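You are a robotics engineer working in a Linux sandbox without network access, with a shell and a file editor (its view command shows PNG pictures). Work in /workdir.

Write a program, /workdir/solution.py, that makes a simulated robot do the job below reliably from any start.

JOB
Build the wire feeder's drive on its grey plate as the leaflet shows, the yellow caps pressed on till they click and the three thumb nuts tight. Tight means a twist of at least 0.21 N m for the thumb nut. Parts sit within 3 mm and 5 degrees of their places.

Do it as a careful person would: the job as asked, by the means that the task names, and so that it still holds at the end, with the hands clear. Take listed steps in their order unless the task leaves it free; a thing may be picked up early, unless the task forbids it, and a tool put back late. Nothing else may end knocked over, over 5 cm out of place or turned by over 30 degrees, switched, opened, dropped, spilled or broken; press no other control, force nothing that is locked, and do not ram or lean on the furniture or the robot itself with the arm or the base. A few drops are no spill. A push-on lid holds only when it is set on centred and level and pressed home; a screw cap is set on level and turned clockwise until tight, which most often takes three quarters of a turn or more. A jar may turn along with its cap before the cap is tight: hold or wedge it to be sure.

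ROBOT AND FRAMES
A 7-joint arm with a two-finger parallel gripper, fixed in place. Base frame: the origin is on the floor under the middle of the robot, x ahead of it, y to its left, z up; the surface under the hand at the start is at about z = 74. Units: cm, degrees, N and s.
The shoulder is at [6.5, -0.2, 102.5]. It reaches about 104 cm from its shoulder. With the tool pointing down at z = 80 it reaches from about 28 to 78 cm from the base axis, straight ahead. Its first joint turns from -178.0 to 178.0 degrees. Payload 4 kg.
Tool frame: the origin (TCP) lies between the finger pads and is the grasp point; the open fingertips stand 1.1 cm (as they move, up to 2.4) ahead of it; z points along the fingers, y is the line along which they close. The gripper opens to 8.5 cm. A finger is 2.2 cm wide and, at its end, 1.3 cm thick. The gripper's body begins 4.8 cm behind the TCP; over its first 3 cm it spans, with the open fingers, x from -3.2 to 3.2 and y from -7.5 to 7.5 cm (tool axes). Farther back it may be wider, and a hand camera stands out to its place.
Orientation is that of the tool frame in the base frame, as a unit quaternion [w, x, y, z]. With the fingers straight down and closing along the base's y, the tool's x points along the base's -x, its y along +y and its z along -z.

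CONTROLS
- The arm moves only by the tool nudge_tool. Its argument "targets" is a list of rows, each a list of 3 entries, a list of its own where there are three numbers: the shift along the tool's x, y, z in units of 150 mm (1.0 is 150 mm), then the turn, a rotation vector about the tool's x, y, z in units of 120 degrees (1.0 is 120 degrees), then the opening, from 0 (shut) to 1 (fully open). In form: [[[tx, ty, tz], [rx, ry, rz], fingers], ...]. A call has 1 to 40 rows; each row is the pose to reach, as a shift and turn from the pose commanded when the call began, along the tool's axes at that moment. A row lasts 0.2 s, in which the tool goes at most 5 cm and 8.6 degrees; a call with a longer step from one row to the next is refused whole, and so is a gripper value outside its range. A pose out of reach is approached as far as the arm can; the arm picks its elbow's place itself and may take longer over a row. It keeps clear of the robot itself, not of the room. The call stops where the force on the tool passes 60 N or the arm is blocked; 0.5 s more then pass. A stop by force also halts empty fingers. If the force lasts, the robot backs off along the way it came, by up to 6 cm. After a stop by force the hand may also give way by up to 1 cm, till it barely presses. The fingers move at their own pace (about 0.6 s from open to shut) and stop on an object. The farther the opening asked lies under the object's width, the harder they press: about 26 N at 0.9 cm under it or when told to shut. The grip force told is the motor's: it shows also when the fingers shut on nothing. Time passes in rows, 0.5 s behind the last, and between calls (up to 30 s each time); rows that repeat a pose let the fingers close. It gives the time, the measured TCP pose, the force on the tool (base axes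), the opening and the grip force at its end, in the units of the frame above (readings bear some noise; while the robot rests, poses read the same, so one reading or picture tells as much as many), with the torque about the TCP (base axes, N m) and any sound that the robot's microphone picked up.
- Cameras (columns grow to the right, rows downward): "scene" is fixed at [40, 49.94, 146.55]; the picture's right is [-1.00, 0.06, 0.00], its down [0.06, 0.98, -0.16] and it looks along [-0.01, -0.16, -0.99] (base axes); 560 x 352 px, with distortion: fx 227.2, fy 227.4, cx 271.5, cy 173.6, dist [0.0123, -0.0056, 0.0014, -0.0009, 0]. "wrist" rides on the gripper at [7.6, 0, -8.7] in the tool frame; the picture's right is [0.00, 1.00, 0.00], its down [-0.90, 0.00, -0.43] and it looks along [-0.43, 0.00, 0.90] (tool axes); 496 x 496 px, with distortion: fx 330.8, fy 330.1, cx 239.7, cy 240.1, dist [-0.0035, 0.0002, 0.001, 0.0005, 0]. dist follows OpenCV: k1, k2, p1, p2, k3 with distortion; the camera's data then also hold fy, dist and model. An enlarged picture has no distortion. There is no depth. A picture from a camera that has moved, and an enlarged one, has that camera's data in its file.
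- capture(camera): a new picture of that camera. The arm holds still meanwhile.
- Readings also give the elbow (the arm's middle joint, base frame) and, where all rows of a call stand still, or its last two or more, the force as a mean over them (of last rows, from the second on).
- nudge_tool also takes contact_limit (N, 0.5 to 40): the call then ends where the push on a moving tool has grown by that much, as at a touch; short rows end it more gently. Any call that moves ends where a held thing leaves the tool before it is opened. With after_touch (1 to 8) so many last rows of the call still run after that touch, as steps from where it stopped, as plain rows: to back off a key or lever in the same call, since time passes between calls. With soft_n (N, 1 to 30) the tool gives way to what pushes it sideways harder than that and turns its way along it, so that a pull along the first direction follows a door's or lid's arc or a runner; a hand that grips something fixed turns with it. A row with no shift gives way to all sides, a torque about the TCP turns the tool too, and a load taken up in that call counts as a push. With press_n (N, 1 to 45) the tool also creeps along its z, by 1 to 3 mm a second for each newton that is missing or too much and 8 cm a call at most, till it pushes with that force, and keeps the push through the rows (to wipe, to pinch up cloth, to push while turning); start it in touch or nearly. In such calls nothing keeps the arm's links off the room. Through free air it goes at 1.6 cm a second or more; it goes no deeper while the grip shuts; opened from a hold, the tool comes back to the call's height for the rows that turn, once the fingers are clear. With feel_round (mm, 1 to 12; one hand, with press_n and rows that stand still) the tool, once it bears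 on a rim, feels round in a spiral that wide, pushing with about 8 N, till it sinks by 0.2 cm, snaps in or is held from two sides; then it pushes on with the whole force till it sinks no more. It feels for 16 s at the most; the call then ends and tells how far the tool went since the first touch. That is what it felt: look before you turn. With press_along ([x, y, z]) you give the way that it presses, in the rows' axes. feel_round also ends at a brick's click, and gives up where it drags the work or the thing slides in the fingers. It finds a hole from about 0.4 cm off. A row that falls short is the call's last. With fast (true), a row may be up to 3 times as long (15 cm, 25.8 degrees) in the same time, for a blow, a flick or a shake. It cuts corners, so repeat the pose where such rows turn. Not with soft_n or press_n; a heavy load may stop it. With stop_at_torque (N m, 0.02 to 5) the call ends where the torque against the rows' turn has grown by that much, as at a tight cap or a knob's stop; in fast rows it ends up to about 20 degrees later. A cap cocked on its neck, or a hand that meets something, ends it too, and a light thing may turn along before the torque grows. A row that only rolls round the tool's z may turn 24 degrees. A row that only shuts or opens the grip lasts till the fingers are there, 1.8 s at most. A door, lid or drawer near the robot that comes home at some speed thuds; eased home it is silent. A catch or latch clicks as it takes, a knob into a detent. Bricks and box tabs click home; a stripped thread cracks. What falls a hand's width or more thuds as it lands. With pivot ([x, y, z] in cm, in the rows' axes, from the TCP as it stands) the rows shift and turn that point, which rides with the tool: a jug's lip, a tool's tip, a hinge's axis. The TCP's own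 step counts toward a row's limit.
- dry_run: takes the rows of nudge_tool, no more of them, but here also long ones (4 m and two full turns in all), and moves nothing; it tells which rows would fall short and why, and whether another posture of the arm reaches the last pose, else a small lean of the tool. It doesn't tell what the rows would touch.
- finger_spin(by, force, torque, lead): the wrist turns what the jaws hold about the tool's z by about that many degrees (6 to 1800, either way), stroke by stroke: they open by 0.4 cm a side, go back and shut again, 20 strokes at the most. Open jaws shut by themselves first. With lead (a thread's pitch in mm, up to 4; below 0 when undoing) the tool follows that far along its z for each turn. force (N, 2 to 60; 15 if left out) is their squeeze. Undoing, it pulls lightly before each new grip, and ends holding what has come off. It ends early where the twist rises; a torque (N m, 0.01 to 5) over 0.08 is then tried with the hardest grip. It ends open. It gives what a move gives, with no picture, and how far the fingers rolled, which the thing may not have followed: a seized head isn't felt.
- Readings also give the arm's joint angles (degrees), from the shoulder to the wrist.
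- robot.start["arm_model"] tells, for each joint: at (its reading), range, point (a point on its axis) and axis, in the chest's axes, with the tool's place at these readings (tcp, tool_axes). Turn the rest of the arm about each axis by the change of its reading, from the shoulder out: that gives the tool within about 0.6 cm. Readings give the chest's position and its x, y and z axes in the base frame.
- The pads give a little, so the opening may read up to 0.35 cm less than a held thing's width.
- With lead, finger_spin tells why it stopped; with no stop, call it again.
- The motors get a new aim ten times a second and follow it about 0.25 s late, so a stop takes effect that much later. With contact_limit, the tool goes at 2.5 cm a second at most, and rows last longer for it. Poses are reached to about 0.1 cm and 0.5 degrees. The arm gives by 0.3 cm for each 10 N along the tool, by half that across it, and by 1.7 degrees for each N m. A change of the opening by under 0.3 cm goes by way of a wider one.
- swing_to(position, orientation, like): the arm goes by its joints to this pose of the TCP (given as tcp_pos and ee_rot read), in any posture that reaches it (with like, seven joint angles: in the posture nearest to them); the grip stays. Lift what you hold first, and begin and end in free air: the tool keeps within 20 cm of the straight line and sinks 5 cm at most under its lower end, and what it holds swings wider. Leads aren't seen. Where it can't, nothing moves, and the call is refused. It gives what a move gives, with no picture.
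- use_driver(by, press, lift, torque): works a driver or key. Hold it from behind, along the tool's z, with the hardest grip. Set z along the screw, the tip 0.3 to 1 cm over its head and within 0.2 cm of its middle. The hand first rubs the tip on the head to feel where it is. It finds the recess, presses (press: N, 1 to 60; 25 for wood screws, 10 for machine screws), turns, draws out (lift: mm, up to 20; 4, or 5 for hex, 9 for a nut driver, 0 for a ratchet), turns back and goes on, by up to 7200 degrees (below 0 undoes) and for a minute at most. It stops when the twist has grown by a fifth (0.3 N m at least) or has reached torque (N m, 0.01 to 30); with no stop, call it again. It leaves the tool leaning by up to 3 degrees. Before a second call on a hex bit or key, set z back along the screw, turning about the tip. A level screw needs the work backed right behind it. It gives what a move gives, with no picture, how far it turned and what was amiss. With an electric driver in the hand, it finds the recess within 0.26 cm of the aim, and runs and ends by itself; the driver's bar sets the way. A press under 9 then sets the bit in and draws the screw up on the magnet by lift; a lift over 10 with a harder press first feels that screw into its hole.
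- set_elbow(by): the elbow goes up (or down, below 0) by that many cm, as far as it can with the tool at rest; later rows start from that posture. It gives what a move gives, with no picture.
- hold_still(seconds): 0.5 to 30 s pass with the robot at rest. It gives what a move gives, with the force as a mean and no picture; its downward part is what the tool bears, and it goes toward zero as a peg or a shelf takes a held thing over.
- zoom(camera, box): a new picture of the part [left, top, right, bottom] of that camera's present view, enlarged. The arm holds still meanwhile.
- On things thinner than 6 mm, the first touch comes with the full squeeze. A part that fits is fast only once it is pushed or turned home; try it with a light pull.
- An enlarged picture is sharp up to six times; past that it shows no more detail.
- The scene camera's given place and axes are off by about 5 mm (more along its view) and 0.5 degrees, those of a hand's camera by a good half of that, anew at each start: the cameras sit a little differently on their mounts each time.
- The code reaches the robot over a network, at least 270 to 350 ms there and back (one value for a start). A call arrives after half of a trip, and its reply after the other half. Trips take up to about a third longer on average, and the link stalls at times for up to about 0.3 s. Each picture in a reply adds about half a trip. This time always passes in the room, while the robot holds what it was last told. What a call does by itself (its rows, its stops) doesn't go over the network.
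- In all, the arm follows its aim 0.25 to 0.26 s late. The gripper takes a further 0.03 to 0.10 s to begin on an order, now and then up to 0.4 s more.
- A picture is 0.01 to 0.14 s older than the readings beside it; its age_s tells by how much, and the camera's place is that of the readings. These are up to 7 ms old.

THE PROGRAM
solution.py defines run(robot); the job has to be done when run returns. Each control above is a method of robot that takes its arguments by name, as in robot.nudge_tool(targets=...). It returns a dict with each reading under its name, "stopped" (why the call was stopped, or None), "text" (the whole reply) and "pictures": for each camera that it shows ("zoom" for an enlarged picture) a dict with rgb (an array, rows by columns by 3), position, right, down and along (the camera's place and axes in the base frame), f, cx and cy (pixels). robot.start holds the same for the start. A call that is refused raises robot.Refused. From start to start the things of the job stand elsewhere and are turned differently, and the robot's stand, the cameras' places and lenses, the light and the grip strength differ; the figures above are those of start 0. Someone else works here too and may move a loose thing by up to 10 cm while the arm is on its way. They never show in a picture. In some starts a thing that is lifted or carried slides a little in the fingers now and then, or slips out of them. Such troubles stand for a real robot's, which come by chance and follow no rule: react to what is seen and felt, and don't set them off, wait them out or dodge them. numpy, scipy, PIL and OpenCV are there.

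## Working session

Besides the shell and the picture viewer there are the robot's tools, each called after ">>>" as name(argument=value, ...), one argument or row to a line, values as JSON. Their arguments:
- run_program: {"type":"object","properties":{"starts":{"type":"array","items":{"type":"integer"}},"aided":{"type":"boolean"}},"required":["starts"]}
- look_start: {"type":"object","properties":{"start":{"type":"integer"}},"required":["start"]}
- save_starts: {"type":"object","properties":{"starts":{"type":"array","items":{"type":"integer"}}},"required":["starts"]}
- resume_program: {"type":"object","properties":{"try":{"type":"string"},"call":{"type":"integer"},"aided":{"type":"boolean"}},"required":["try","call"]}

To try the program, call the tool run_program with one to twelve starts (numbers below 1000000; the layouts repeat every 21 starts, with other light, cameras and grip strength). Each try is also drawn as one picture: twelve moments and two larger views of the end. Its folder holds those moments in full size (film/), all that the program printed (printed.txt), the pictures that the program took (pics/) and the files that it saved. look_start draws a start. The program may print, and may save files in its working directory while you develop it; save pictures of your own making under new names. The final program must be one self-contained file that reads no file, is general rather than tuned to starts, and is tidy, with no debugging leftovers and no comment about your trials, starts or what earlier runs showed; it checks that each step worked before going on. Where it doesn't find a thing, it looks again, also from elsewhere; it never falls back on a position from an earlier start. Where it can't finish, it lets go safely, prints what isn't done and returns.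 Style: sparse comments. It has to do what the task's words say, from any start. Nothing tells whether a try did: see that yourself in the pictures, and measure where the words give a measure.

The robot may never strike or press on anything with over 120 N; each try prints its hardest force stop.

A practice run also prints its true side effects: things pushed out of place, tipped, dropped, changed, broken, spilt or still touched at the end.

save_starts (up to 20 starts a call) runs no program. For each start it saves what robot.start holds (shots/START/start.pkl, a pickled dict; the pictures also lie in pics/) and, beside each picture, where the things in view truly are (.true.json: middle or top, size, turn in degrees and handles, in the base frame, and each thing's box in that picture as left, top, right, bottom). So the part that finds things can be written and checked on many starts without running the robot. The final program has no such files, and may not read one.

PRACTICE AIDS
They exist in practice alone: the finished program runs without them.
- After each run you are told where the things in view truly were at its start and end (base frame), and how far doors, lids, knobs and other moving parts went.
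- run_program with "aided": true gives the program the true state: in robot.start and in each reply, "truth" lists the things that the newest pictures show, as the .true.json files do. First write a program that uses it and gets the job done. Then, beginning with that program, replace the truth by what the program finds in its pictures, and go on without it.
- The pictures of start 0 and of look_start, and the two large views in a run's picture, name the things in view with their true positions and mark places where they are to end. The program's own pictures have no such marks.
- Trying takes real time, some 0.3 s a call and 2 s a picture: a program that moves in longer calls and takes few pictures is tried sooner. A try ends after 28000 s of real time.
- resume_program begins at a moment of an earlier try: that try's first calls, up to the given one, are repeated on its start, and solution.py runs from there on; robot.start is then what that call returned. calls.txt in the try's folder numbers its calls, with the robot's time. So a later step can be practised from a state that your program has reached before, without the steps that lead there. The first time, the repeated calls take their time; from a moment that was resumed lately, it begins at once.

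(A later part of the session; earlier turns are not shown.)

```bash
cd /workdir && cat src/c_vision.py
```

```text
# ---------------------------------------------------------------- pictures

def given_pose(data):
    return frame(data["position"], np.stack([data["right"], data["down"], data["along"]], 1))


def grown(mask, by):
    size = 2 * abs(round(by)) + 1
    kernel = cv2.getStructuringElement(cv2.MORPH_ELLIPSE, (size, size))
    return (cv2.dilate if by > 0 else cv2.erode)(mask.astype(np.uint8), kernel) > 0


class Picture:
    def __init__(self, data, camera, tool=None, opening=None):
        self.rgb, self.camera, self.tool, self.opening = data["rgb"], camera, tool, opening
        self.K = np.array([[data["f"], 0, data["cx"]], [0, data["f"], data["cy"]], [0, 0, 1]])
        self.others = []    # (shape, pose) of what may hide a part, besides the hand
        self.smooth = cv2.GaussianBlur(np.sqrt(self.rgb.astype(np.float32) / 255), (0, 0), 0.9)

    @property
    def eye(self):
        return self.camera[:3, 3]

    @property
    def hand(self):
        return hand_shape(round(self.opening, 1)), self.tool

    @property
    def covers(self):
        return [self.hand] + self.others

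    @cached_property
    def tones(self):
        log = np.log(cv2.GaussianBlur(self.rgb.astype(np.float32), (0, 0), 0.9) + 4)
        return np.dstack([log[..., 0] - log[..., 1], log[..., 2] - log[..., 1], log[..., 1]])

    def density(self, point):
        """Pixels to the cm at that point."""
        return self.K[0, 0] / max(1.0, (point - self.eye) @ self.camera[:3, 2])

    def project(self, points):
        p = apply(inv(self.camera), points) @ self.K.T
        return p[..., :2] / np.maximum(p[..., 2:], 1e-3)

    def inside(self, uv, border=4):
        return ((uv > border) & (uv < np.array(self.rgb.shape[1::-1]) - 1 - border)).all(-1)

    def locate(self, uv, z):
        """Where the rays through these pixels meet the level z."""
        rays = np.c_[uv, np.ones(len(uv))] @ (self.camera[:3, :3] @ inv(self.K)).T
        return self.eye + rays * ((z - self.eye[2]) / np.minimum(rays[:, 2:], -1e-3))

    def homography(self, T):
        """Takes the x-y plane of T to pixels."""
        return self.K @ (inv(self.camera) @ T)[:3, [0, 1, 3]]

    def from_above(self, image, T, half, density):
        """The image redrawn on the x-y plane of T, 2 * half wide, with density pixels to the cm."""
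        grid = np.array([[1 / density, 0, -half], [0, 1 / density, -half], [0, 0, 1]])
        size = (round(2 * half * density) + 1,) * 2
        return cv2.warpPerspective(image, self.homography(T) @ grid, size, flags=cv2.INTER_LINEAR | cv2.WARP_INVERSE_MAP)

    def silhouette(self, shape, T, grow=0, scale=1.0):
        """The pixels that the shape covers, grown by so many pixels."""
        mask = np.zeros(np.round(np.array(self.rgb.shape[:2]) * scale).astype(int), np.uint8)
        local, near = inv(self.camera) @ T, 2.5
        for solid in shape.solids:
            p = apply(local, solid)
            ahead, behind = p[p[:, 2] > near][:, None], p[p[:, 2] <= near]
            cuts = ahead + (behind - ahead) * (ahead[..., 2:] - near) / (ahead - behind)[..., 2:]
            p = np.vstack([ahead[:, 0], cuts.reshape(-1, 3)]) @ self.K.T
            if len(p):
                uv = (p[:, :2] / p[:, 2:] + 0.5) * scale - 0.5
                cv2.fillConvexPoly(mask, cv2.convexHull(np.round(uv * 8).astype(np.int32)), 1, shift=3)
        return grown(mask, grow)

    def covered(self, grow):
        return grown(np.any([self.silhouette(*cover) for cover in self.covers], axis=0), grow)

    def nearest_edges(self, uv, normals, spread):
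        """How far along each normal the likeliest edge lies, and how clear it is (0 to 1)."""
        reach = int(2.5 * spread + 2)
        steps = np.arange(-reach, reach + 0.1, 0.5)
        profile = 0
        for aside in (-1.5, 0, 1.5):
            at = uv[:, None] + normals[:, None] * steps[:, None] + aside * normals[:, None, ::-1] * (-1, 1)
            at = at.astype(np.float32)
            profile += cv2.remap(self.smooth, at[..., 0], at[..., 1], cv2.INTER_CUBIC, None, cv2.BORDER_REPLICATE) / 3
        slope = np.linalg.norm(profile[:, 2:] - profile[:, :-2], axis=2)
        before, here, after = slope[:, :-2], slope[:, 1:-1], slope[:, 2:]
        merit = np.sqrt(here) * np.exp(-0.5 * (steps[2:-2] / spread) ** 2) * (here >= before) * (here > after)
        best = np.arange(len(uv)), merit.argmax(1)
        found = merit[best] > 0
        bend = np.minimum(before[best] - 2 * here[best] + after[best], -1e-9)
        offset = steps[2:-2][best[1]] + 0.25 * (before[best] - after[best]) / bend
        return offset * found, np.clip((here[best] - 0.007) / 0.025, 0, 1) * found


def edge_terms(picture, shape, T, spread):
    """Pixel offsets of the shape's edges, their weights, and their slopes for a shift and turn in its own frame."""
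    points, tangents = shape.edges(apply(inv(T), picture.eye))
    seen = picture.inside(picture.project(apply(T, points)))
    for cover, place in picture.covers:
        seen &= ~cover.hides(apply(inv(place) @ T, points), apply(inv(place), picture.eye), 0.08)
    points, tangents = points[seen], tangents[seen]
    if len(points) < 5:
        return np.zeros(0), np.zeros(0), np.zeros((0, 6))
    local = inv(picture.camera) @ T
    p, uv = apply(local, points), picture.project(apply(T, points))
    along = picture.project(apply(T, points + 0.01 * tangents)) - uv
    usable = np.linalg.norm(along, axis=1) > 0.003 * picture.K[0, 0] / p[:, 2]
    normals = unit(along)[:, ::-1] * (-1, 1)
    offsets, weights = picture.nearest_edges(uv, normals, spread)
    slope = np.c_[normals, -(normals * p[:, :2]).sum(1) / p[:, 2]] * picture.K[0, 0] / p[:, 2:] @ local[:3, :3]
    return offsets[usable], weights[usable], np.c_[slope, np.radians(np.cross(points, slope))][usable]


def robust_step(offsets, weights, slopes, spread, stiffness, drift):
    step = np.zeros(slopes.shape[1])
    scale = 0.5 * spread
    for _ in range(4):
        w = weights / (scale ** 2 + (offsets - slopes @ step) ** 2)
        step = np.linalg.solve(slopes.T @ (slopes * w[:, None]) + stiffness, slopes.T @ (w * offsets) - stiffness @ drift)
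    return step


def fit(pictures, shape, guess, doubt, reach=0.35, axes=None):
    """Moves the shape's edges onto those in the pictures; returns its pose and the share of edges that match.

    doubt is how far the guess may be off: three shifts and three turns, along axes (the base's if none).
    """
    R = guess[:3, :3] if axes is None else axes.T @ guess[:3, :3]
    mix = np.kron(np.eye(2), R) / np.array(doubt, float)[:, None]
    T = guess
    for spread in np.geomspace(max(2.0, reach * pictures[0].density(guess[:3, 3])), 1.5, 10):
        offsets, weights, slopes = map(np.concatenate, zip(*(edge_terms(p, shape, T, spread) for p in pictures)))
        if len(offsets) < 10:
            return T, 0.0
        moved = inv(guess) @ T
        step = robust_step(offsets, weights, slopes, spread, mix.T @ mix, np.r_[moved[:3, 3], turn_of(moved)])
        T = T @ pose(step[:3], step[3:])
    return T, float(np.mean(weights * (np.abs(offsets - slopes @ step) < 1.5)))


def find_plate(picture, around, top):
    """Matches the plate's outline, pockets and labels; returns its rough pose and the match's score."""
    density, half = 3.0, 45.0
    x, y = np.meshgrid(np.arange(-42, 43) / density, np.arange(-27, 40) / density)
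    on_plate = (np.abs(x) < 11.5) & (y > -6.5) & (y < 10.7)
    marks = 1.0 * ((np.abs(np.abs(x) - 9) < 2) & (np.abs(y + 5) < 0.7))
    marks -= 1.3 * ((np.abs(wrap(x, 8.3)) < 1) & (np.abs(y) < 1))
    marks = cv2.GaussianBlur(marks.astype(np.float32), (0, 0), 1.0)[9:-9, 9:-9]
    log = np.log(cv2.GaussianBlur(picture.rgb.astype(np.float32), (0, 0), 0.8) + 6)
    channels = np.dstack([log[..., 1], np.clip(log[..., 2] - log[..., 0], -0.5, 0.5), np.ones_like(log[..., 0])])
    best = None, -1.0
    for yaw in range(0, 360, 2):
        T = flat(*around[:2], top, yaw)
        grey, blue, shown = cv2.split(picture.from_above(channels, T, half, density))
        outline = cv2.matchTemplate(blue, on_plate.astype(np.float32), cv2.TM_CCOEFF_NORMED)
        detail = cv2.matchTemplate(grey, marks, cv2.TM_CCOEFF_NORMED)[9:-9, 9:-9]
        whole = cv2.erode(shown, np.ones(x.shape), anchor=(0, 0))[:len(outline), :outline.shape[1]] > 0.99
        _, score, _, (u, v) = cv2.minMaxLoc((outline + detail) / 2 * whole)
        if score > best[1]:
            best = T @ pose(((u + 42) / density - half, (v + 27) / density - half, 0)), score
    return best


def fit_plate_and_mount(pictures, plate):
    """Fits the plate's pose and the hand camera's error on its mount together; also returns the match."""
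    cameras = [p.camera for p in pictures]
    guess, error = plate, np.eye(4)
    stiffness = np.diag(1 / np.array([1, 1, 1, 0.01, 0.01, 2] + [0.4] * 6) ** 2)
    for spread in np.geomspace(9, 1.2, 14):
        terms = []
        for picture, camera in zip(pictures, cameras):
            picture.camera = camera @ error
            offsets, weights, slopes = edge_terms(picture, PLATE, plate, spread)
            B = inv(plate) @ picture.camera
            R, lever = B[:3, :3], np.radians(np.cross(B[:3, 3], B[:3, :3].T).T)
            terms.append((offsets, weights, np.c_[slopes, -slopes @ np.block([[R, lever], [0 * R, R]])]))
        offsets, weights, slopes = map(np.concatenate, zip(*terms))
        moved = inv(guess) @ plate
        drift = np.r_[moved[:3, 3], turn_of(moved), error[:3, 3], turn_of(error)]
        step = robust_step(offsets, weights, slopes, spread, stiffness, drift)
        plate, error = plate @ pose(step[:3], step[3:6]), error @ pose(step[6:9], step[9:])
    return plate, error, float(np.mean(weights * (np.abs(offsets - slopes @ step) < 1.5)))


def likeness(tones, tone, tolerance):
    return np.exp(-0.5 * np.minimum((((tones - np.float32(tone)) / np.float32(tolerance)) ** 2).sum(-1), 30))


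def table_tones(picture, wood):
    """The picture's tones less those of the table, and how much each pixel looks like the table."""
    tones = picture.tones - np.float32([*wood, 0])
    wooden = likeness(tones[..., :2], 0, (0.09, 0.1))
    if (wooden > 0.7).any():
        tones[..., 2] -= np.median(tones[wooden > 0.7, 2])
    glare = (picture.rgb[..., 1] > 247) | (tones[..., 2] > 0.5)
    return tones, wooden * np.clip(2.5 * (tones[..., 2] + 1.0), 0, 1) * ~glare


def find_leaflet(picture, plate, wood):
    """Matches the leaflet's front edge behind the plate; returns its pose and the match's score."""
    density, half = 2.0, 50.0
    x, y = np.meshgrid(np.arange(-50, 51) / density, np.arange(-8, 9) / density)
    pattern = np.float32(np.where(np.abs(x) < 21.2, np.sign(y), -1.0 * (y < 2)))
    tones, wooden = table_tones(picture, wood)
    evidence = likeness(tones, (-0.13, 0.17, 0.5), (0.1, 0.1, 0.7)) - wooden
    best = None, -1.0
    for yaw in range(-40, 41):
        T = plate @ flat(0, 30, -PLATE_HEIGHT, yaw)
        scores = cv2.matchTemplate(picture.from_above(evidence, T, half, density), pattern, cv2.TM_CCORR)
        _, score, _, (u, v) = cv2.minMaxLoc(scores / np.abs(pattern).sum())
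        if score > best[1]:
            best = T @ pose(((u + 50) / density - half, (v + 8) / density - half, 0)), score
    return best


def blobs(mask, least):
    """The mask's connected patches of at least so many pixels, the largest first."""
    count, labels, stats, _ = cv2.connectedComponentsWithStats(mask.astype(np.uint8))
    areas = stats[:, cv2.CC_STAT_AREA]
    return [labels == k for k in sorted(range(1, count), key=lambda k: -areas[k]) if areas[k] >= least]


def table_mask(wooden):
    """The outline of the table top, with all that stands on it."""
    patches = blobs(grown(wooden > 0.6, -2), 1500)
    mask = np.zeros(wooden.shape, np.uint8)
    if patches:
        cv2.fillConvexPoly(mask, cv2.convexHull(cv2.findNonZero(np.any(patches, axis=0).astype(np.uint8))), 1)
    return mask > 0


def evidence_for(kind, tones, wooden):
    """From 1 where a pixel has the kind's colour to -1 where it shows the table."""
    like = likeness(tones, kind.tone, (0.17 + 0.35 * abs(kind.tone[0]), 0.17 + 0.4 * abs(kind.tone[1]), 1.1))
    return like * (1 - wooden) - wooden


def changes(before, now, plate):
    """The pixels in which two pictures of the plate from much the same place differ."""
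    warp, size = now.homography(plate) @ inv(before.homography(plate)), now.rgb.shape[1::-1]
    old, kernel = cv2.warpPerspective(before.smooth, warp, size, borderMode=cv2.BORDER_REPLICATE), np.ones((3, 3))
    beyond = np.maximum(cv2.erode(old, kernel) - now.smooth, now.smooth - cv2.dilate(old, kernel))
    return grown(grown(beyond.max(-1) > 0.035, -1), 1)


def outline_guesses(picture, kind, sides, evidence, around):
    """For each side and turn of the kind, its best place near a point of the ground: (area explained, part)."""
    scale = min(1.0, 8 / picture.density(around))
    density = picture.density(around) * scale
    evidence = cv2.resize(evidence, None, fx=scale, fy=scale, interpolation=cv2.INTER_AREA)
    centre = picture.project(around + Z) * scale
    v, u = np.indices(evidence.shape)
    if evidence[np.hypot(u - centre[0], v - centre[1]) < 1.2 * density].max(initial=0) < 0.5:
        return
    reach = round((0.6 * kind.shape.radius + 1) * density)
    evidence = np.pad(evidence, reach)
    within = np.hypot(*(np.indices((2 * reach + 1,) * 2) - reach)) <= reach
    for up in sides:
        lying = kind.shape.lying(up)
        for yaw in np.arange(0, kind.period or 1 if abs(up[2]) > 0.99 else 360, 10 if up[2] > 0.99 else 15):
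            T = flat(*around, yaw) @ lying
            pattern = picture.silhouette(kind.shape, T, 0, scale)
            left, top, wide, high = cv2.boundingRect(pattern.astype(np.uint8))
            if wide:
                sums = cv2.matchTemplate(evidence[top:top + high + 2 * reach, left:left + wide + 2 * reach],
                                         np.float32(pattern[top:top + high, left:left + wide]), cv2.TM_CCORR)
                _, score, _, peak = cv2.minMaxLoc(sums * within)
                a, b = picture.locate((centre + [(0, 0), np.array(peak) - reach]) / scale, around[2] + 1)
                yield score, Thing(kind, shifted(T, b - a))


def alike(one, other, within=15):
    """Whether two parts are of one kind and turned much the same."""
    turn = inv(one.T) @ other.T
    return (one.kind is other.kind and between(turn[:3, 2], Z) < within
            and abs(wrap(heading(turn[:3, 0]), one.kind.period or 1)) < within)


def best_few(guesses, count):
    """The best of the (score, part) pairs that differ from each other."""
    guesses, found = sorted(guesses, key=lambda guess: -guess[0]), []
    for _, thing in takewhile(lambda guess: guess[0] > 0.7 * guesses[0][0] and len(found) < count, guesses):
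        if not any(alike(thing, other) for other in found):
            found.append(thing)
    return found


def refit(pictures, thing, tilt=3.0, height=0.1):
    """Corrects the pose of a loose part, whose tilt and height may be so far off; returns the match."""
    if thing.standing:
        doubt = (0.3, 0.3, 0.0003, 0.01, 0.01, 6 if thing.kind.period else 0.01)
    else:
        doubt = (0.4, 0.4, height, tilt, tilt, 8)
    thing.T, match = fit(pictures, thing.kind.shape, thing.T, doubt)
    return match


def raised(thing, picture, by):
    """The part, moved up along the line of sight."""
    ray = picture.eye - thing.middle
    return Thing(thing.kind, shifted(thing.T, ray * by / ray[2]))


def merit_of(picture, thing, evidence, match):
    """How much of the picture a part explains."""
    shape = thing.kind.shape
    area = evidence[picture.silhouette(*thing.body)].sum() / picture.density(thing.middle) ** 2
    length = len(shape.edges(apply(inv(thing.T), picture.eye))[0]) * shape.spacing
    return area * (1 + match) + 0.3 * length * (match - 0.5)


def identify(picture, around, wood, fallen, known):
    """The part that best explains what lies near a point of the table, or None. Fallen kinds may lie any way up."""
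    tones, wooden = table_tones(picture, wood)
    free = table_mask(wooden) & ~picture.covered(2)
    for thing in known:
        free &= ~picture.silhouette(*thing.body, 2)
    evidence = {kind: evidence_for(kind, tones, wooden) * free for kind in KINDS.values()}
    guesses = best_few([guess for kind in evidence for guess in outline_guesses(picture, kind, [Z], evidence[kind], around)], 6)
    for kind in fallen:
        guesses += best_few(outline_guesses(picture, kind, kind.sides[1:], evidence[kind], around), 30)
    best = 0.0, None
    for thing in guesses:
        if not thing.standing:
            refit([picture], thing, tilt=15, height=0.5)
            thing = raised(thing, picture, around[2] - thing.bottom)
        match = refit([picture], thing)
        shown = picture.silhouette(*thing.body)
        rim = grown(shown, 0.3 * picture.density(around)) & ~shown & free
        merit = merit_of(picture, thing, evidence[thing.kind], match) * (1 if thing.standing else 0.9)
        if merit > best[0] and evidence[thing.kind][shown].mean() > 0.3:
            if match > (0.45 if wooden[rim].sum() > 0.45 * rim.sum() else 0.75):
                best = merit, thing
    return best[1]


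def identify_on_plate(pictures, around, kind, changed):
    """The pose of a part that has fallen on the plate, where the first picture has changed; or None."""
    top = pictures[0]
    density = top.density(around)
    filled = grown(grown(changed, 0.4 * density), -0.4 * density)
    evidence = np.float32(filled - 0.6 * ~grown(filled, 0.2 * density))
    scored = []
    for guess in best_few(outline_guesses(top, kind, kind.sides, evidence, around), 30):
        for lift in (0, 1.5, 3, 4.5):
            thing = raised(guess, top, lift)
            match = refit(pictures, thing, tilt=15, height=1.0)
            scored.append((match * merit_of(top, thing, evidence, match), thing))
    best = 0.0, None
    for _, thing in sorted(scored, key=lambda pair: -pair[0])[:8]:
        match = refit(pictures, thing, tilt=15, height=1.0)
        merit = match * merit_of(top, thing, evidence, match)
        if merit > best[0] and match > 0.45:
            best = merit, thing
    return best[1]
```

```bash
cd /workdir && cat src/d_kin.py src/e_arm.py src/f_cell.py
```

```text
# ---------------------------------------------------------------- kinematics

class Kinematics:
    def __init__(self, start):
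        model = start["arm_model"]
        chest = frame(start["chest position"], np.array(start["chest axes"]).T)
        self.rest, self.range = np.array(model["at"]), np.array(model["range"])
        self.points = apply(chest, model["point"])
        self.axes = unit(model["axis"]) @ chest[:3, :3].T
        self.tool = chest @ frame(model["tcp"], np.array(model["tool_axes"]).T)
        self.shoulder = np.array([*self.points[0, :2], self.points[1, 2]])
        self.wrist = apply(inv(self.tool), self.points[5])
        self.span = norm(self.points[3] - self.points[1]) + norm(self.points[5] - self.points[3])

    def forward(self, q):
        """The tool's pose, and the point and axis of each joint."""
        turns = Rotation.from_rotvec(self.axes * (q - self.rest)[:, None], degrees=True).as_matrix()
        T, points, axes = np.eye(4), [], []
        for R, point, axis in zip(turns, self.points, self.axes):
            points.append(apply(T, point))
            axes.append(T[:3, :3] @ axis)
            T[:3, 3] += T[:3, :3] @ (point - R @ point)
            T[:3, :3] = T[:3, :3] @ R
        return T @ self.tool, np.array(points), np.array(axes)

    def bearing(self, point):
        return heading(point - self.shoulder)

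    def to_polar(self, T):
        """Bearing, radius, height, tilt (two numbers) and twist, all as seen from the shoulder."""
        bearing = self.bearing(T[:3, 3])
        R = inv(flat(0, 0, 0, bearing)) @ T
        tilt = turn_between(-Z, R[:3, 2])
        twist = heading((inv(pose(turn=tilt)) @ R)[:3, 0])
        return np.array([bearing, norm((T[:3, 3] - self.shoulder)[:2]), T[2, 3], *tilt[:2], twist])

    def from_polar(self, polar):
        bearing, radius, z, *tilt, twist = polar
        return flat(*self.shoulder[:2], z, bearing) @ pose((radius, 0, 0), (*tilt, 0)) @ tool_axes(twist)

    def stretch(self, T):
        return norm(apply(T, self.wrist) - self.shoulder)

    def in_reach(self, T):
        return 27 < self.stretch(T) < self.span - 1.0

    def pulled_in(self, T):
        """The pose, moved toward the shoulder as far as it takes to reach it."""
        while self.stretch(T) > self.span - 1.0 and norm((T[:3, 3] - self.shoulder)[:2]) > 25:
            T = shifted(T, 0.5 * unit((self.shoulder - T[:3, 3]) * (1, 1, 0)))
        return T

    def solve(self, T):
        """Joint angles for T with the elbow up, or None."""
        if not self.in_reach(T):
            return None
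        bearing = self.bearing(apply(T, self.wrist))
        q = np.array([bearing, 40, 0, 70, 0, 70, wrap(heading(T[:3, 0]) - bearing)], float)
        free = [0, 1, 3, 4, 5, 6]
        for _ in range(40):
            now, points, axes = self.forward(q)
            error = np.r_[T[:3, 3] - now[:3, 3], 30 * np.radians(turn_of(T @ inv(now)))]
            if norm(error) < 0.01:
                fits = (q > self.range[:, 0] + 6).all() and (q < self.range[:, 1] - 6).all()
                return q if fits and abs(q[4]) < 110 else None
            J = np.c_[np.cross(axes, now[:3, 3] - points), 30 * axes][free].T
            step = np.degrees(np.linalg.solve(J.T @ J + 0.3 * np.eye(6), J.T @ error))
            q[free] += step * min(1.0, 20 / np.abs(step).max())
        return None

    def easy(self, T):
        """Whether T is reached with the wrist well bent and not rolled near its end."""
        q = self.solve(T)
        return q is not None and q[5] > 15 and abs(q[6]) < 155
# ---------------------------------------------------------------- the arm

MOUNT = frame((7.63, 0, -8.66), np.array([[0, 1, 0], [-0.9027, 0, -0.4303], [-0.4303, 0, 0.9027]]).T)
FULL_OPENING = 8.5


class Setback(Exception):
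    """A step didn't work out; it may be tried again."""


class Dropped(Setback):
    """The part is neither in the fingers nor in its place."""


def view_from(target, distance, yaw, lean):
    """The tool's pose at which the hand camera looks at target from that distance."""
    camera = tool_axes(yaw, lean) @ pose(turn=turn_of(MOUNT))
    return shifted(camera, target - distance * camera[:3, 2]) @ inv(MOUNT)


class Arm:
    def __init__(self, robot):
        self.robot, self.kin = robot, Kinematics(robot.start)
        self.lens = robot.start["pictures"]["wrist"]
        self.heard = set()
        self.read(robot.start)
        self.aim, self.opening = self.tool, FULL_OPENING
        self.held = None    # its pose is in the tool frame
        self.offsets, self.bias, self.mount_error = [], np.zeros(6), np.eye(4)

    def call(self, control, **arguments):
        try:
            return getattr(self.robot, control)(**arguments)
        except self.robot.Refused as refusal:
            raise Setback(f"{control} was refused ({refusal})") from refusal

    def read(self, reply):
        w, x, y, z = reply["ee_rot"]
        self.tool = frame(reply["tcp_pos"], Rotation.from_quat([x, y, z, w]).as_matrix())
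        self.joints, self.width = np.array(reply["joint angles"]), reply["width"]
        self.heard.update(str(reply.get("heard", "")).replace(",", " ").split())
        return reply

    def settle(self, reply, goal):
        self.read(reply)
        arrived = not reply["stopped"] and norm((self.tool - goal)[:3, 3]) < 0.6
        self.aim = goal if arrived and norm(turn_of(inv(goal) @ self.tool)) < 2 else self.tool
        if self.held and (self.width < self.opening + 0.4 or "left the tool" in (reply["stopped"] or "")):
            name, self.held = self.held.kind.name, None
            raise Dropped(f"the {name} slipped out of the fingers")
        return reply

    def targets(self, rows):
        """The (pose, opening) rows as the robot takes them; a turn runs on past half a turn without a jump."""
        found, last = [], np.zeros(3)
        for T, opening in rows:
            step = inv(self.aim) @ T
            turn = turn_of(step)
            last = min(turn, turn - 360 * unit(turn), key=lambda option: norm(option - last))
            found.append([(step[:3, 3] / 15).tolist(), (last / 120).tolist(), min(1.0, opening / FULL_OPENING)])
        return found

    def move(self, *goals, opening=None, pace=4.0, spin=8.2, rest=0, then=None, **options):
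        """Straight lines through the goals, pace cm and spin degrees to a row; then is the opening to end with."""
        if opening is not None:
            self.opening = opening
        path = [self.aim]
        for goal in goals:
            at = path[-1]
            step = inv(at) @ goal
            n = max(1, math.ceil(norm(step[:3, 3]) / pace), math.ceil(norm(turn_of(step)) / spin))
            path += [blend(at, goal, k / n) for k in range(1, n + 1)]
        rows = [(T, self.opening) for T in path[1:] + path[-1:] * rest]
        if then is not None:
            rows, self.opening = rows + [(path[-1], then)], then
        while True:
            piece = list(takewhile(lambda row: norm(turn_of(inv(self.aim) @ row[0])) < 170, rows[:40]))
            rows, end = rows[len(piece):], piece[-1][0]
            reply = self.settle(self.call("nudge_tool", targets=self.targets(piece), **options), end)
            if not rows or self.aim is not end:
                return reply

    def grip(self, opening):
        return self.move(self.aim, opening=max(0.0, opening), rest=1)

    def can_follow(self, path):
        rows = [(T, self.opening) for T in path[::-math.ceil(len(path) / 40)][::-1]]
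        return "fall short" not in self.call("dry_run", targets=self.targets(rows))["text"]

    def raise_elbow(self):
        if abs(self.joints[2]) > 25:
            self.settle(self.call("set_elbow", by=20), self.aim)

    def look(self, points=None):
        """An enlarged picture of the points, or of the whole view. Its camera data also refine the tool's pose."""
        size = self.lens["rgb"].shape[0]
        low, side = np.zeros(2), size
        if points is not None:
            p = apply(inv(self.tool @ MOUNT @ self.mount_error), points)
            uv = p[:, :2] / np.maximum(p[:, 2:], 1) * self.lens["f"] + (self.lens["cx"], self.lens["cy"])
            uv = uv.clip(0, size)
            side = float(np.clip(np.ptp(uv, axis=0).max(), size / 6, size))
            low = ((uv.min(0) + uv.max(0) - side) / 2).clip(0, size - side)
        data = self.call("zoom", camera="wrist", box=[*low.tolist(), *(low + side).tolist()])["pictures"]["zoom"]
        given, read = given_pose(data), self.tool @ MOUNT
        self.offsets.append(np.r_[(given - read)[:3, 3], turn_of(given @ inv(read))])
        picture = Picture(data, given, opening=self.width)
        self.correct(picture, given)
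        if self.bias.any():
            self.aim = blend(self.aim, picture.tool, 0.5)
        return picture

    def correct(self, picture, given):
        camera = frame(given[:3, 3] - self.bias[:3], inv(pose(turn=self.bias[3:]))[:3, :3] @ given[:3, :3])
        picture.camera, picture.tool = camera @ self.mount_error, camera @ inv(MOUNT)

    def calibrate(self, pictures, plate):
        """Finds the camera data's offset from the readings, then the mount's error; returns the plate and match."""
        self.bias = np.mean(self.offsets, axis=0)
        for picture in pictures:
            self.correct(picture, picture.camera)
        plate, self.mount_error, match = fit_plate_and_mount(pictures, plate)
        return plate, match
# ---------------------------------------------------------------- what is where

class Cell:
    """The plate, the leaflet and the parts, and ways for the hand between them."""

    def __init__(self, arm):
        self.arm, self.kin = arm, arm.kin
        self.plate = self.leaflet = self.wood = None
        self.loose, self.fitted = [], []
        self.fallen = set()     # kinds of which one may have been tipped over
        self.ground = []        # points at which the table is known to be
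        self.reference = None   # the plate from above, as the last step left it

    @property
    def table(self):
        return TABLE_HEIGHT if self.plate is None else self.plate[2, 3] - PLATE_HEIGHT

    def on_table(self, x, y):
        return apply(self.plate, (x, y, -PLATE_HEIGHT))

    def below(self, point):
        return np.r_[point[:2], self.table]

    def has_ground(self, point):
        hull = cv2.convexHull(np.float32(self.ground)[:, :2].copy())
        return cv2.pointPolygonTest(hull, tuple(point[:2].tolist()), False) > 0

    def fixtures(self):
        found = [(PLATE, self.plate), (LEAFLET, self.leaflet)] + [thing.body for thing in self.fitted]
        return [(shape, T) for shape, T in found if T is not None]

    def obstacles(self, without=None):
        return self.fixtures() + [thing.body for thing in self.loose if thing is not without]

    @staticmethod
    def gap(shape, T, obstacles):
        """The least distance between a shape and the obstacles; at most 3."""
        least, middle = 3.0, apply(T, shape.middle)
        for other, place in obstacles:
            if norm(apply(place, other.middle) - middle) < shape.radius + other.radius + least:
                least = min(least, other.distance(apply(inv(place) @ T, shape.skin)))
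        return least

    def clearance(self, tool, opening, obstacles, load=None):
        """The room left around the hand and what it carries; the wrist is held to a wider margin."""
        gaps = [self.gap(hand_shape(round(opening, 1)), tool, obstacles), self.gap(WRIST, tool, obstacles) - 0.5]
        return min(gaps + ([self.gap(load.kind.shape, tool @ load.T, obstacles)] if load else []))

    def way(self, start, end, bow):
        """Polar poses from start to end, bowed outward by so much and as low as clears everything; or None."""
        arm, change = self.arm, np.abs(end - start)
        count = math.ceil(max(change[0] / 3, change[1] / 3.5 + abs(bow), (change[3:].sum() + change[0]) / 7.5, 1))
        stops = np.linspace(start, end, count + 1)
        stops[:, 1] += bow * np.sin(np.linspace(0, np.pi, count + 1))
        if arm.held:
            stops[1:-1, 2] = min(start[2], end[2])
        obstacles = self.obstacles() + [(TABLE, pose(self.table * Z))]
        for stop in stops:
            while True:
                T = self.kin.pulled_in(self.kin.from_polar(stop))
                if self.kin.in_reach(T) and self.clearance(T, arm.opening, obstacles, arm.held) > 1.8:
                    break
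                stop[2] += 1.5
                if stop[2] > self.table + 50:
                    return None
        apart = np.abs(np.subtract.outer(np.arange(count + 1), np.arange(count + 1)))
        stops[:, 2] = (stops[:, 2] - 5 * np.maximum(0, apart - 1)).max(1)
        return stops

    def route(self, goal):
        """Round the shoulder to the goal. A part is carried low, and beside other things rather than over them."""
        start, end = (self.kin.to_polar(T) for T in (self.arm.aim, goal))
        start[5] = self.arm.joints[6] + wrap(start[5] - self.arm.joints[6])
        ways = (stops for stops in (self.way(start, end, bow) for bow in (0, 6, -6, -14)) if stops is not None)
        if self.arm.held:
            ways = sorted(ways, key=lambda stops: (stops[:, 2] - self.table).sum())
        for stops in ways:
            for lift in (0, 8, 18):
                path = [self.kin.pulled_in(shifted(self.kin.from_polar(stop), lift * Z)) for stop in stops] + [goal]
                if self.arm.can_follow(path):
                    return path[:1] * 2 + path[1:-1] + path[-2:]
        raise Setback("no clear way for the hand")

    def travel(self, goal):
        self.arm.move(*self.route(goal), pace=2.5 if self.arm.held else 4.5)
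        if norm((self.arm.aim - goal)[:3, 3]) > 0.01:
            raise Setback("the arm didn't get there")
        self.arm.raise_elbow()

    def viewpoint(self, point, distance=44):
        """A reachable pose that shows the point in the upper half of the picture, as steeply as can be."""
        for lean in (*range(15, 65, 5), 10, 5, 0):
            T = view_from(point, distance, self.kin.bearing(point), lean) @ pose((-4, 0, 0))
            if self.kin.easy(T) and self.clearance(T, FULL_OPENING, self.fixtures()) > 2:
                return T
        return None

    def look(self, points=None):
        picture, held = self.arm.look(points), self.arm.held
        picture.others = self.fixtures() + ([(held.kind.shape, picture.tool @ held.T)] if held else [])
        return picture

    def locate_plate(self, scene):
        """Finds the plate, first where the scene camera shows it, else by looking round with the hand's."""
        top = TABLE_HEIGHT + PLATE_HEIGHT
        guess, _ = find_plate(scene, scene.locate([scene.K[:2, 2]], top)[0], top)
        around = [apply(flat(*self.kin.shoulder[:2], top, bearing), (45, 0, 0)) for bearing in (0, 35, 70, -35)]
        for point in [apply(guess, (0, 2, 0))] + around:
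            T = view_from(point, 46, self.kin.bearing(point), 27)
            if not self.kin.easy(T):
                continue
            self.travel(T)
            picture = self.arm.look()
            plate, score = find_plate(picture, point, top)
            plate, match = fit([picture], PLATE, plate, (1, 1, 0.5, 0.01, 0.01, 3), 0.5)
            if score > 0.5 and match > 0.6:
                self.plate = plate
                return picture
        raise Setback("the plate wasn't found")

    def set_up(self, scene):
        """Finds the plate, the table's colour and the leaflet, and calibrates the hand camera on the plate."""
        overview = self.locate_plate(scene)
        uv = overview.project([self.on_table(x, y) for x in range(-36, 37, 2) for y in range(-12, 22, 2) if abs(x) > 15])
        u, v = uv[overview.inside(uv)].astype(int).T
        self.wood = np.median(overview.tones[v, u, :2][~overview.covered(0)[v, u]], axis=0)
        self.locate_leaflet(overview)
        pictures, ahead = [overview], heading(self.plate[:3, 1])
        corners = apply(self.plate, [(x, y, 0) for x in (-11.5, 11.5) for y in (-6.5, 8)])
        for x, yaw, lean in ((0, 0, 45), (-9, 0, 0), (0, 80, 0), (9, 0, 0), (0, -80, 0)):
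            T = view_from(apply(self.plate, (x, 1, 0)), 25, ahead + yaw, lean)
            if self.kin.easy(T):
                self.travel(T)
                pictures.append(self.arm.look(corners))
        self.plate, match = self.arm.calibrate(pictures, self.plate)
        if match < 0.65:
            raise Setback("the plate's pose isn't certain")
        self.locate_leaflet(overview)
        self.ground = list(corners)
        self.reference = self.view_plate()

    def locate_leaflet(self, picture):
        leaflet, score = find_leaflet(picture, self.plate, self.wood)
        self.leaflet = leaflet if score > 0.4 else None

    def view_plate(self):
        self.arm.opening = FULL_OPENING
        self.travel(self.viewpoint(apply(self.plate, (0, 2, 0)), 36))
        return self.look(apply(self.plate, [(x, y, 3) for x in (-12.5, 12.5) for y in (-7.5, 12)]))

    def add(self, thing):
        """Notes a loose part, in place of any that it overlaps."""
        self.loose = [other for other in self.loose if norm(other.middle - thing.middle) > 1.8
                      and self.gap(*thing.body, [other.body]) > -0.4] + [thing]

    def scan(self):
        """Takes a picture, forgets the parts that have left their places on the table and adds the new ones."""
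        picture = self.look()
        tones, wooden = table_tones(picture, self.wood)
        covered = picture.covered(4)
        for thing in list(self.loose):
            shown = picture.silhouette(*thing.body)
            if picture.inside(picture.project(thing.middle), 10) and (shown & ~covered).sum() > 0.5 * shown.sum():
                colour = evidence_for(thing.kind, tones, wooden)[shown & ~covered].mean()
                if colour < 0.1 and refit([picture], replace(thing)) < 0.6:
                    self.loose.remove(thing)
        cut = picture.silhouette(*picture.hand, 7) | ~np.pad(np.ones(np.array(covered.shape) - 6, bool), 3)
        if self.arm.held:
            cut |= picture.silhouette(*picture.others[-1], 7)
        pixels = picture.K[0, 0] / (picture.eye[2] - self.table)
        strange = grown(grown(wooden < 0.25, -1), 1) & table_mask(wooden) & ~covered
        for _ in range(2):
            known = list(self.loose)
            for thing in known:
                strange &= ~picture.silhouette(*thing.body, 0.5 * pixels)
            for blob in blobs(strange, 1.0 * pixels ** 2):
                _, depth, _, middle = cv2.minMaxLoc(cv2.distanceTransform(np.uint8(blob), cv2.DIST_L2, 3))
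                if not (blob & cut).any() and depth > 0.3 * pixels and blob.sum() < 120 * pixels ** 2:
                    if not self.examine(picture.locate([middle], self.table + 1)[0] - Z):
                        strange &= ~blob
        return picture

    def examine(self, point):
        picture = self.look(circle(point + Z, 8))
        known = [replace(thing) for thing in self.loose if norm(thing.middle - point) < 10]
        thing = identify(picture, point, self.wood, self.fallen, [thing for thing in known if refit([picture], thing) > 0.65])
        if thing and self.gap(*thing.body, self.fixtures()) > -2:
            self.add(thing)
            self.ground.append(thing.middle)
            return thing
        return None

    def scan_plate(self, kind):
        """Looks for a part of that kind that has fallen on the plate; returns it or None."""
        pictures = [self.view_plate()]
        top = pictures[0]
        density = top.density(self.plate[:3, 3])
        changed = changes(self.reference, top, self.plate) & ~top.silhouette(*top.hand, 6)
        on_plate = top.silhouette(PLATE, self.plate, -3)
        patches = [blob for blob in blobs(grown(changed, 0.3 * density), 2.5 * density ** 2) if on_plate[blob].mean() > 0.4]
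        if not patches:
            return None
        point = top.locate([np.argwhere(patches[0]).mean(0)[::-1]], self.plate[2, 3] + 1)[0] - Z
        for yaw in (-65, 65, 0):
            T = view_from(point + 2 * Z, 26, self.kin.bearing(point) + yaw, -10)
            if len(pictures) < 3 and self.kin.easy(T) and self.clearance(T, FULL_OPENING, self.fixtures()) > 2:
                self.travel(T)
                pictures.append(self.look(circle(point + 2 * Z, kind.shape.radius + 4)))
        return identify_on_plate(pictures, point, kind, changed & patches[0])

    def search(self, wanted, near=None):
        """Looks over the table, starting near a point if given, until wanted() holds."""
        spots = [(-36, 14), (-36, -6), (0, -10), (0, 17), (36, -6), (36, 14), (20, 24), (-20, 24), (-48, 28), (48, 28),
                 (18, 2), (-18, 2), (-52, 0), (52, 0)]
        points = [self.on_table(*spot) for spot in spots]
        if near is not None:
            points = [near] + sorted(points, key=lambda point: norm(point - near))
        for point in points:
            if wanted():
                break
            view = self.viewpoint(point)
            if view is not None:
                self.travel(view)
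                self.scan()
        return wanted()
```

```bash
cd /workdir && cat src/g_plan.py
```

```text
# ---------------------------------------------------------------- grasps

STAND_OFF = 9.0
RELEASE = 0.6


def pinch_grasps(thing, pinch, axis, approach, height):
    """(merit, grasp) for a few places of the pads that clear the table, both now and when the part is set down."""
    shape, tip = thing.kind.shape, finger_tip(pinch.width)
    R = np.c_[np.cross(axis, approach), axis, approach]
    patch, skin, centre = pinch.patch @ R, shape.skin @ R, shape.centre_of_mass @ R
    low, high, y = patch.min(0), patch.max(0), patch[0, 1]
    x, z = (m.ravel() for m in np.meshgrid(np.arange(low[0] - 0.6, high[0] + 0.7, 0.2), np.arange(low[2] + 0.4, high[2] + 1.3, 0.1)))

    def under_pads(points, margin):
        depth = z[:, None] - points[:, 2]
        return (np.abs(x[:, None] - points[:, 0]) < 1.1 + margin) & (depth > -margin) & (depth < 3.5 + 30 * max(0, margin))

    covered = pinch.size * under_pads(patch, -0.15).mean(1)
    blocked = under_pads(skin[np.abs(np.abs(skin[:, 1] - y) - pinch.width / 2 - 1.05) < 0.9], 0.15).any(1)
    ups = np.vstack([thing.T[2, :3], shape.rests]) @ R
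    floors = np.r_[-height, (shape.corners @ shape.rests.T).min(0)]
    origins = np.c_[x, np.full_like(x, y), z - tip]
    lowest = np.minimum((hand_shape(round(pinch.width, 1)).corners @ ups.T).min(0) - 0.3 * np.abs(ups[:, 1]),
                        (WRIST.corners @ ups.T).min(0) - 1.0)
    leans = np.degrees(np.arccos(np.clip(-ups[:, 2], -1, 1)))
    clear = (origins @ ups.T + lowest - floors > 0.2) & (leans < 62) & (np.abs(ups[:, 1]) < 0.6)
    costs = 0.012 * leans + np.abs(ups[:, 1])
    merits = (np.minimum(covered, 1.2) - 0.15 * np.hypot(x - centre[0], y - centre[1]) - 0.02 * z - costs[0])[:, None]
    merits = np.where(clear[:, 1:] & (clear[:, 0] & ~blocked & (covered > 0.5))[:, None],
                      merits + 0.02 * low[2] + 4 * shape.rests[:, 2] - costs[1:], -np.inf)
    for best in {np.argmax(merits + bias[:, None]) for bias in (0 * x, x, -x, -2 * z)}:
        n, rest = divmod(best, len(shape.rests))
        if merits[n, rest] > -np.inf:
            yield merits[n, rest], Grasp(pinch.width, frame(R @ origins[n], R), rest=shape.rests[rest])


class Planner:
    def __init__(self, cell):
        self.cell, self.kin = cell, cell.kin
        self.failed = []    # poses of the tool at which a grasp has come to nothing

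    def twist(self, T):
        return abs(self.kin.to_polar(T)[5])

    def next_step(self, kind):
        return next((step for step in STEPS[len(self.cell.fitted):] if step.kind is kind), None)

    def room(self, tool, opening, obstacles, way):
        """The least room around the hand as it comes and goes along way, or below zero where it can't reach."""
        if self.twist(tool) > 168 or not all(self.kin.in_reach(shifted(tool, way * k)) for k in (0, STAND_OFF)):
            return -1.0
        least = 3.0
        for k in (0, 1.5, 3.5, 6, STAND_OFF):
            least = min(least, self.cell.clearance(shifted(tool, way * k), opening, obstacles))
            if least < 0:
                break
        return least

    def seating(self, step, hold, width):
        """The part's pose in its place, turned so that the hand has the most room, and that turn's merit."""
        obstacles, best = self.cell.obstacles(), (None, -np.inf)
        for yaw in np.arange(0, 360, step.kind.period or 5):
            place = self.cell.plate @ step.place @ flat(0, 0, 0, yaw)
            twist = self.twist(place @ hold)
            if twist < 150 and 0.45 - 0.001 * twist > best[1]:
                room = self.room(place @ hold, width + RELEASE, obstacles, Z)
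                merit = min(room, 0.45) - 0.001 * twist
                if room > 0.12 and merit > best[1]:
                    best = place, merit
        return best

    def workable(self, thing, ranked):
        """Those of the (merit, grasp) pairs for which the hand has room where the part lies."""
        obstacles = self.cell.obstacles(without=thing)
        for merit, grasp in ranked:
            tool = thing.T @ grasp.hold
            if any(norm((tool - other)[:3, 3]) < 1 and norm(turn_of(inv(other) @ tool)) < 20 for other in self.failed):
                continue
            for opening in (min(FULL_OPENING, grasp.width + 1.6), grasp.width + 0.7):
                room = self.room(tool, opening, obstacles, -tool[:3, 2])
                if room > 0.22 and self.cell.clearance(tool, opening, [thing.body]) > 0.08:
                    if self.kin.solve(tool) is not None:
                        merit += min(room, 1.0) + 0.5 * (opening - grasp.width) + self.kin.easy(tool)
                        yield merit, replace(grasp, opening=opening)
                    break

    def fitting_grasp(self, thing):
        step = self.next_step(thing.kind)
        if not (step and thing.standing):
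            return None
        ranked = [(-0.003 * self.twist(thing.T @ grasp.hold) - 0.5 * grasp.hold[2, 3], grasp) for grasp in thing.kind.grasps]
        ranked = [(merit + (3 * self.seating(step, grasp.hold, grasp.width)[1] if thing.kind.period else 0), grasp)
                  for merit, grasp in self.workable(thing, ranked)]
        merit, grasp = max(ranked, key=lambda pair: pair[0], default=(-np.inf, None))
        return grasp if merit > -np.inf else None

    def moving_grasp(self, thing):
        """A grasp with which to set the part down elsewhere, as nearly upright as can be."""
        up, ranked, height = thing.T[2, :3], [], thing.T[2, 3] - thing.bottom
        for pinch in thing.kind.pinches:
            for axis in pinch.axes[np.abs(pinch.axes @ up) < 0.6]:
                for lean in range(-60, 61, 10):
                    approach = apply(pose(turn=axis * lean), unit(axis * (axis @ up) - up))
                    for merit, grasp in pinch_grasps(thing, pinch, axis, approach, height):
                        ranked.append((merit - 0.003 * self.twist(thing.T @ grasp.hold), grasp))
        ranked.sort(key=lambda pair: -pair[0])
        return max(islice(self.workable(thing, ranked), 25), key=lambda pair: pair[0], default=(0, None))[1]

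    def choose(self, things):
        """One of the parts with a grasp for it, or else a neighbour that is in the way, to be set aside."""
        for thing in things:
            grasp = self.fitting_grasp(thing) or self.moving_grasp(thing)
            if grasp:
                return thing, grasp
        for other in sorted(self.cell.loose, key=lambda other: norm(other.middle - things[0].middle)):
            if other not in things and self.cell.gap(*other.body, [things[0].body]) < 3:
                grasp = self.moving_grasp(other)
                if grasp:
                    return other, grasp
        self.failed.clear()
        raise Setback(f"the {things[0].kind.name} can't be grasped where it lies")

    def promising(self, thing):
        """Whether the part could be fitted from where it lies, or at least turned more upright."""
        if thing.standing:
            grasp = self.fitting_grasp(thing)
            return grasp is not None and self.kin.easy(thing.T @ grasp.hold)
        grasp = self.moving_grasp(thing)
        return grasp is not None and between(grasp.rest, Z) < thing.tilt - 10

    def resting_place(self, rest):
        """A free place on the table where the held part can be set down with that side up and taken again."""
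        cell, arm, held = self.cell, self.cell.arm, self.cell.arm.held
        obstacles, lying = cell.obstacles(), held.kind.shape.lying(rest)
        spots = [cell.on_table(side * x, y) for side in (-1, 1) for x in range(20, 46, 3) for y in range(-3, 22, 3)]
        spots.sort(key=lambda spot: norm(spot - arm.aim[:3, 3]) + 3 * abs(norm((spot - self.kin.shoulder)[:2]) - 53))
        possible = []
        for margin in (2.9, 1.5):
            for spot in filter(cell.has_ground, spots):
                ahead = self.kin.bearing(spot) - heading((lying @ inv(held.T))[:3, 0])
                for yaw in (0, 45, -45, 90, -90, 135, -135):
                    thing = Thing(held.kind, flat(*spot, ahead + yaw) @ lying)
                    tool = thing.T @ inv(held.T)
                    if (cell.gap(*thing.body, obstacles) > margin and self.kin.easy(tool)
                            and self.room(tool, arm.width + 1.2, obstacles, Z) > 0.8):
                        if self.promising(thing):
                            return thing.T
                        possible.append(thing.T)
                        if len(possible) == 40:
                            return possible[0]
        if not possible:
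            raise Setback("no room to set the part down")
        return possible[0]

    def sweep(self, tool, opening):
        """How far the hand can roll back and forth about the fingers."""
        obstacles = self.cell.obstacles()

        def free(turn):
            return self.room(tool @ pose(turn=(0, 0, turn)), opening, obstacles, Z) > 0.2

        return [side * 5 * len(list(takewhile(free, range(5 * side, 55 * side, 5 * side)))) for side in (-1, 1)]
```

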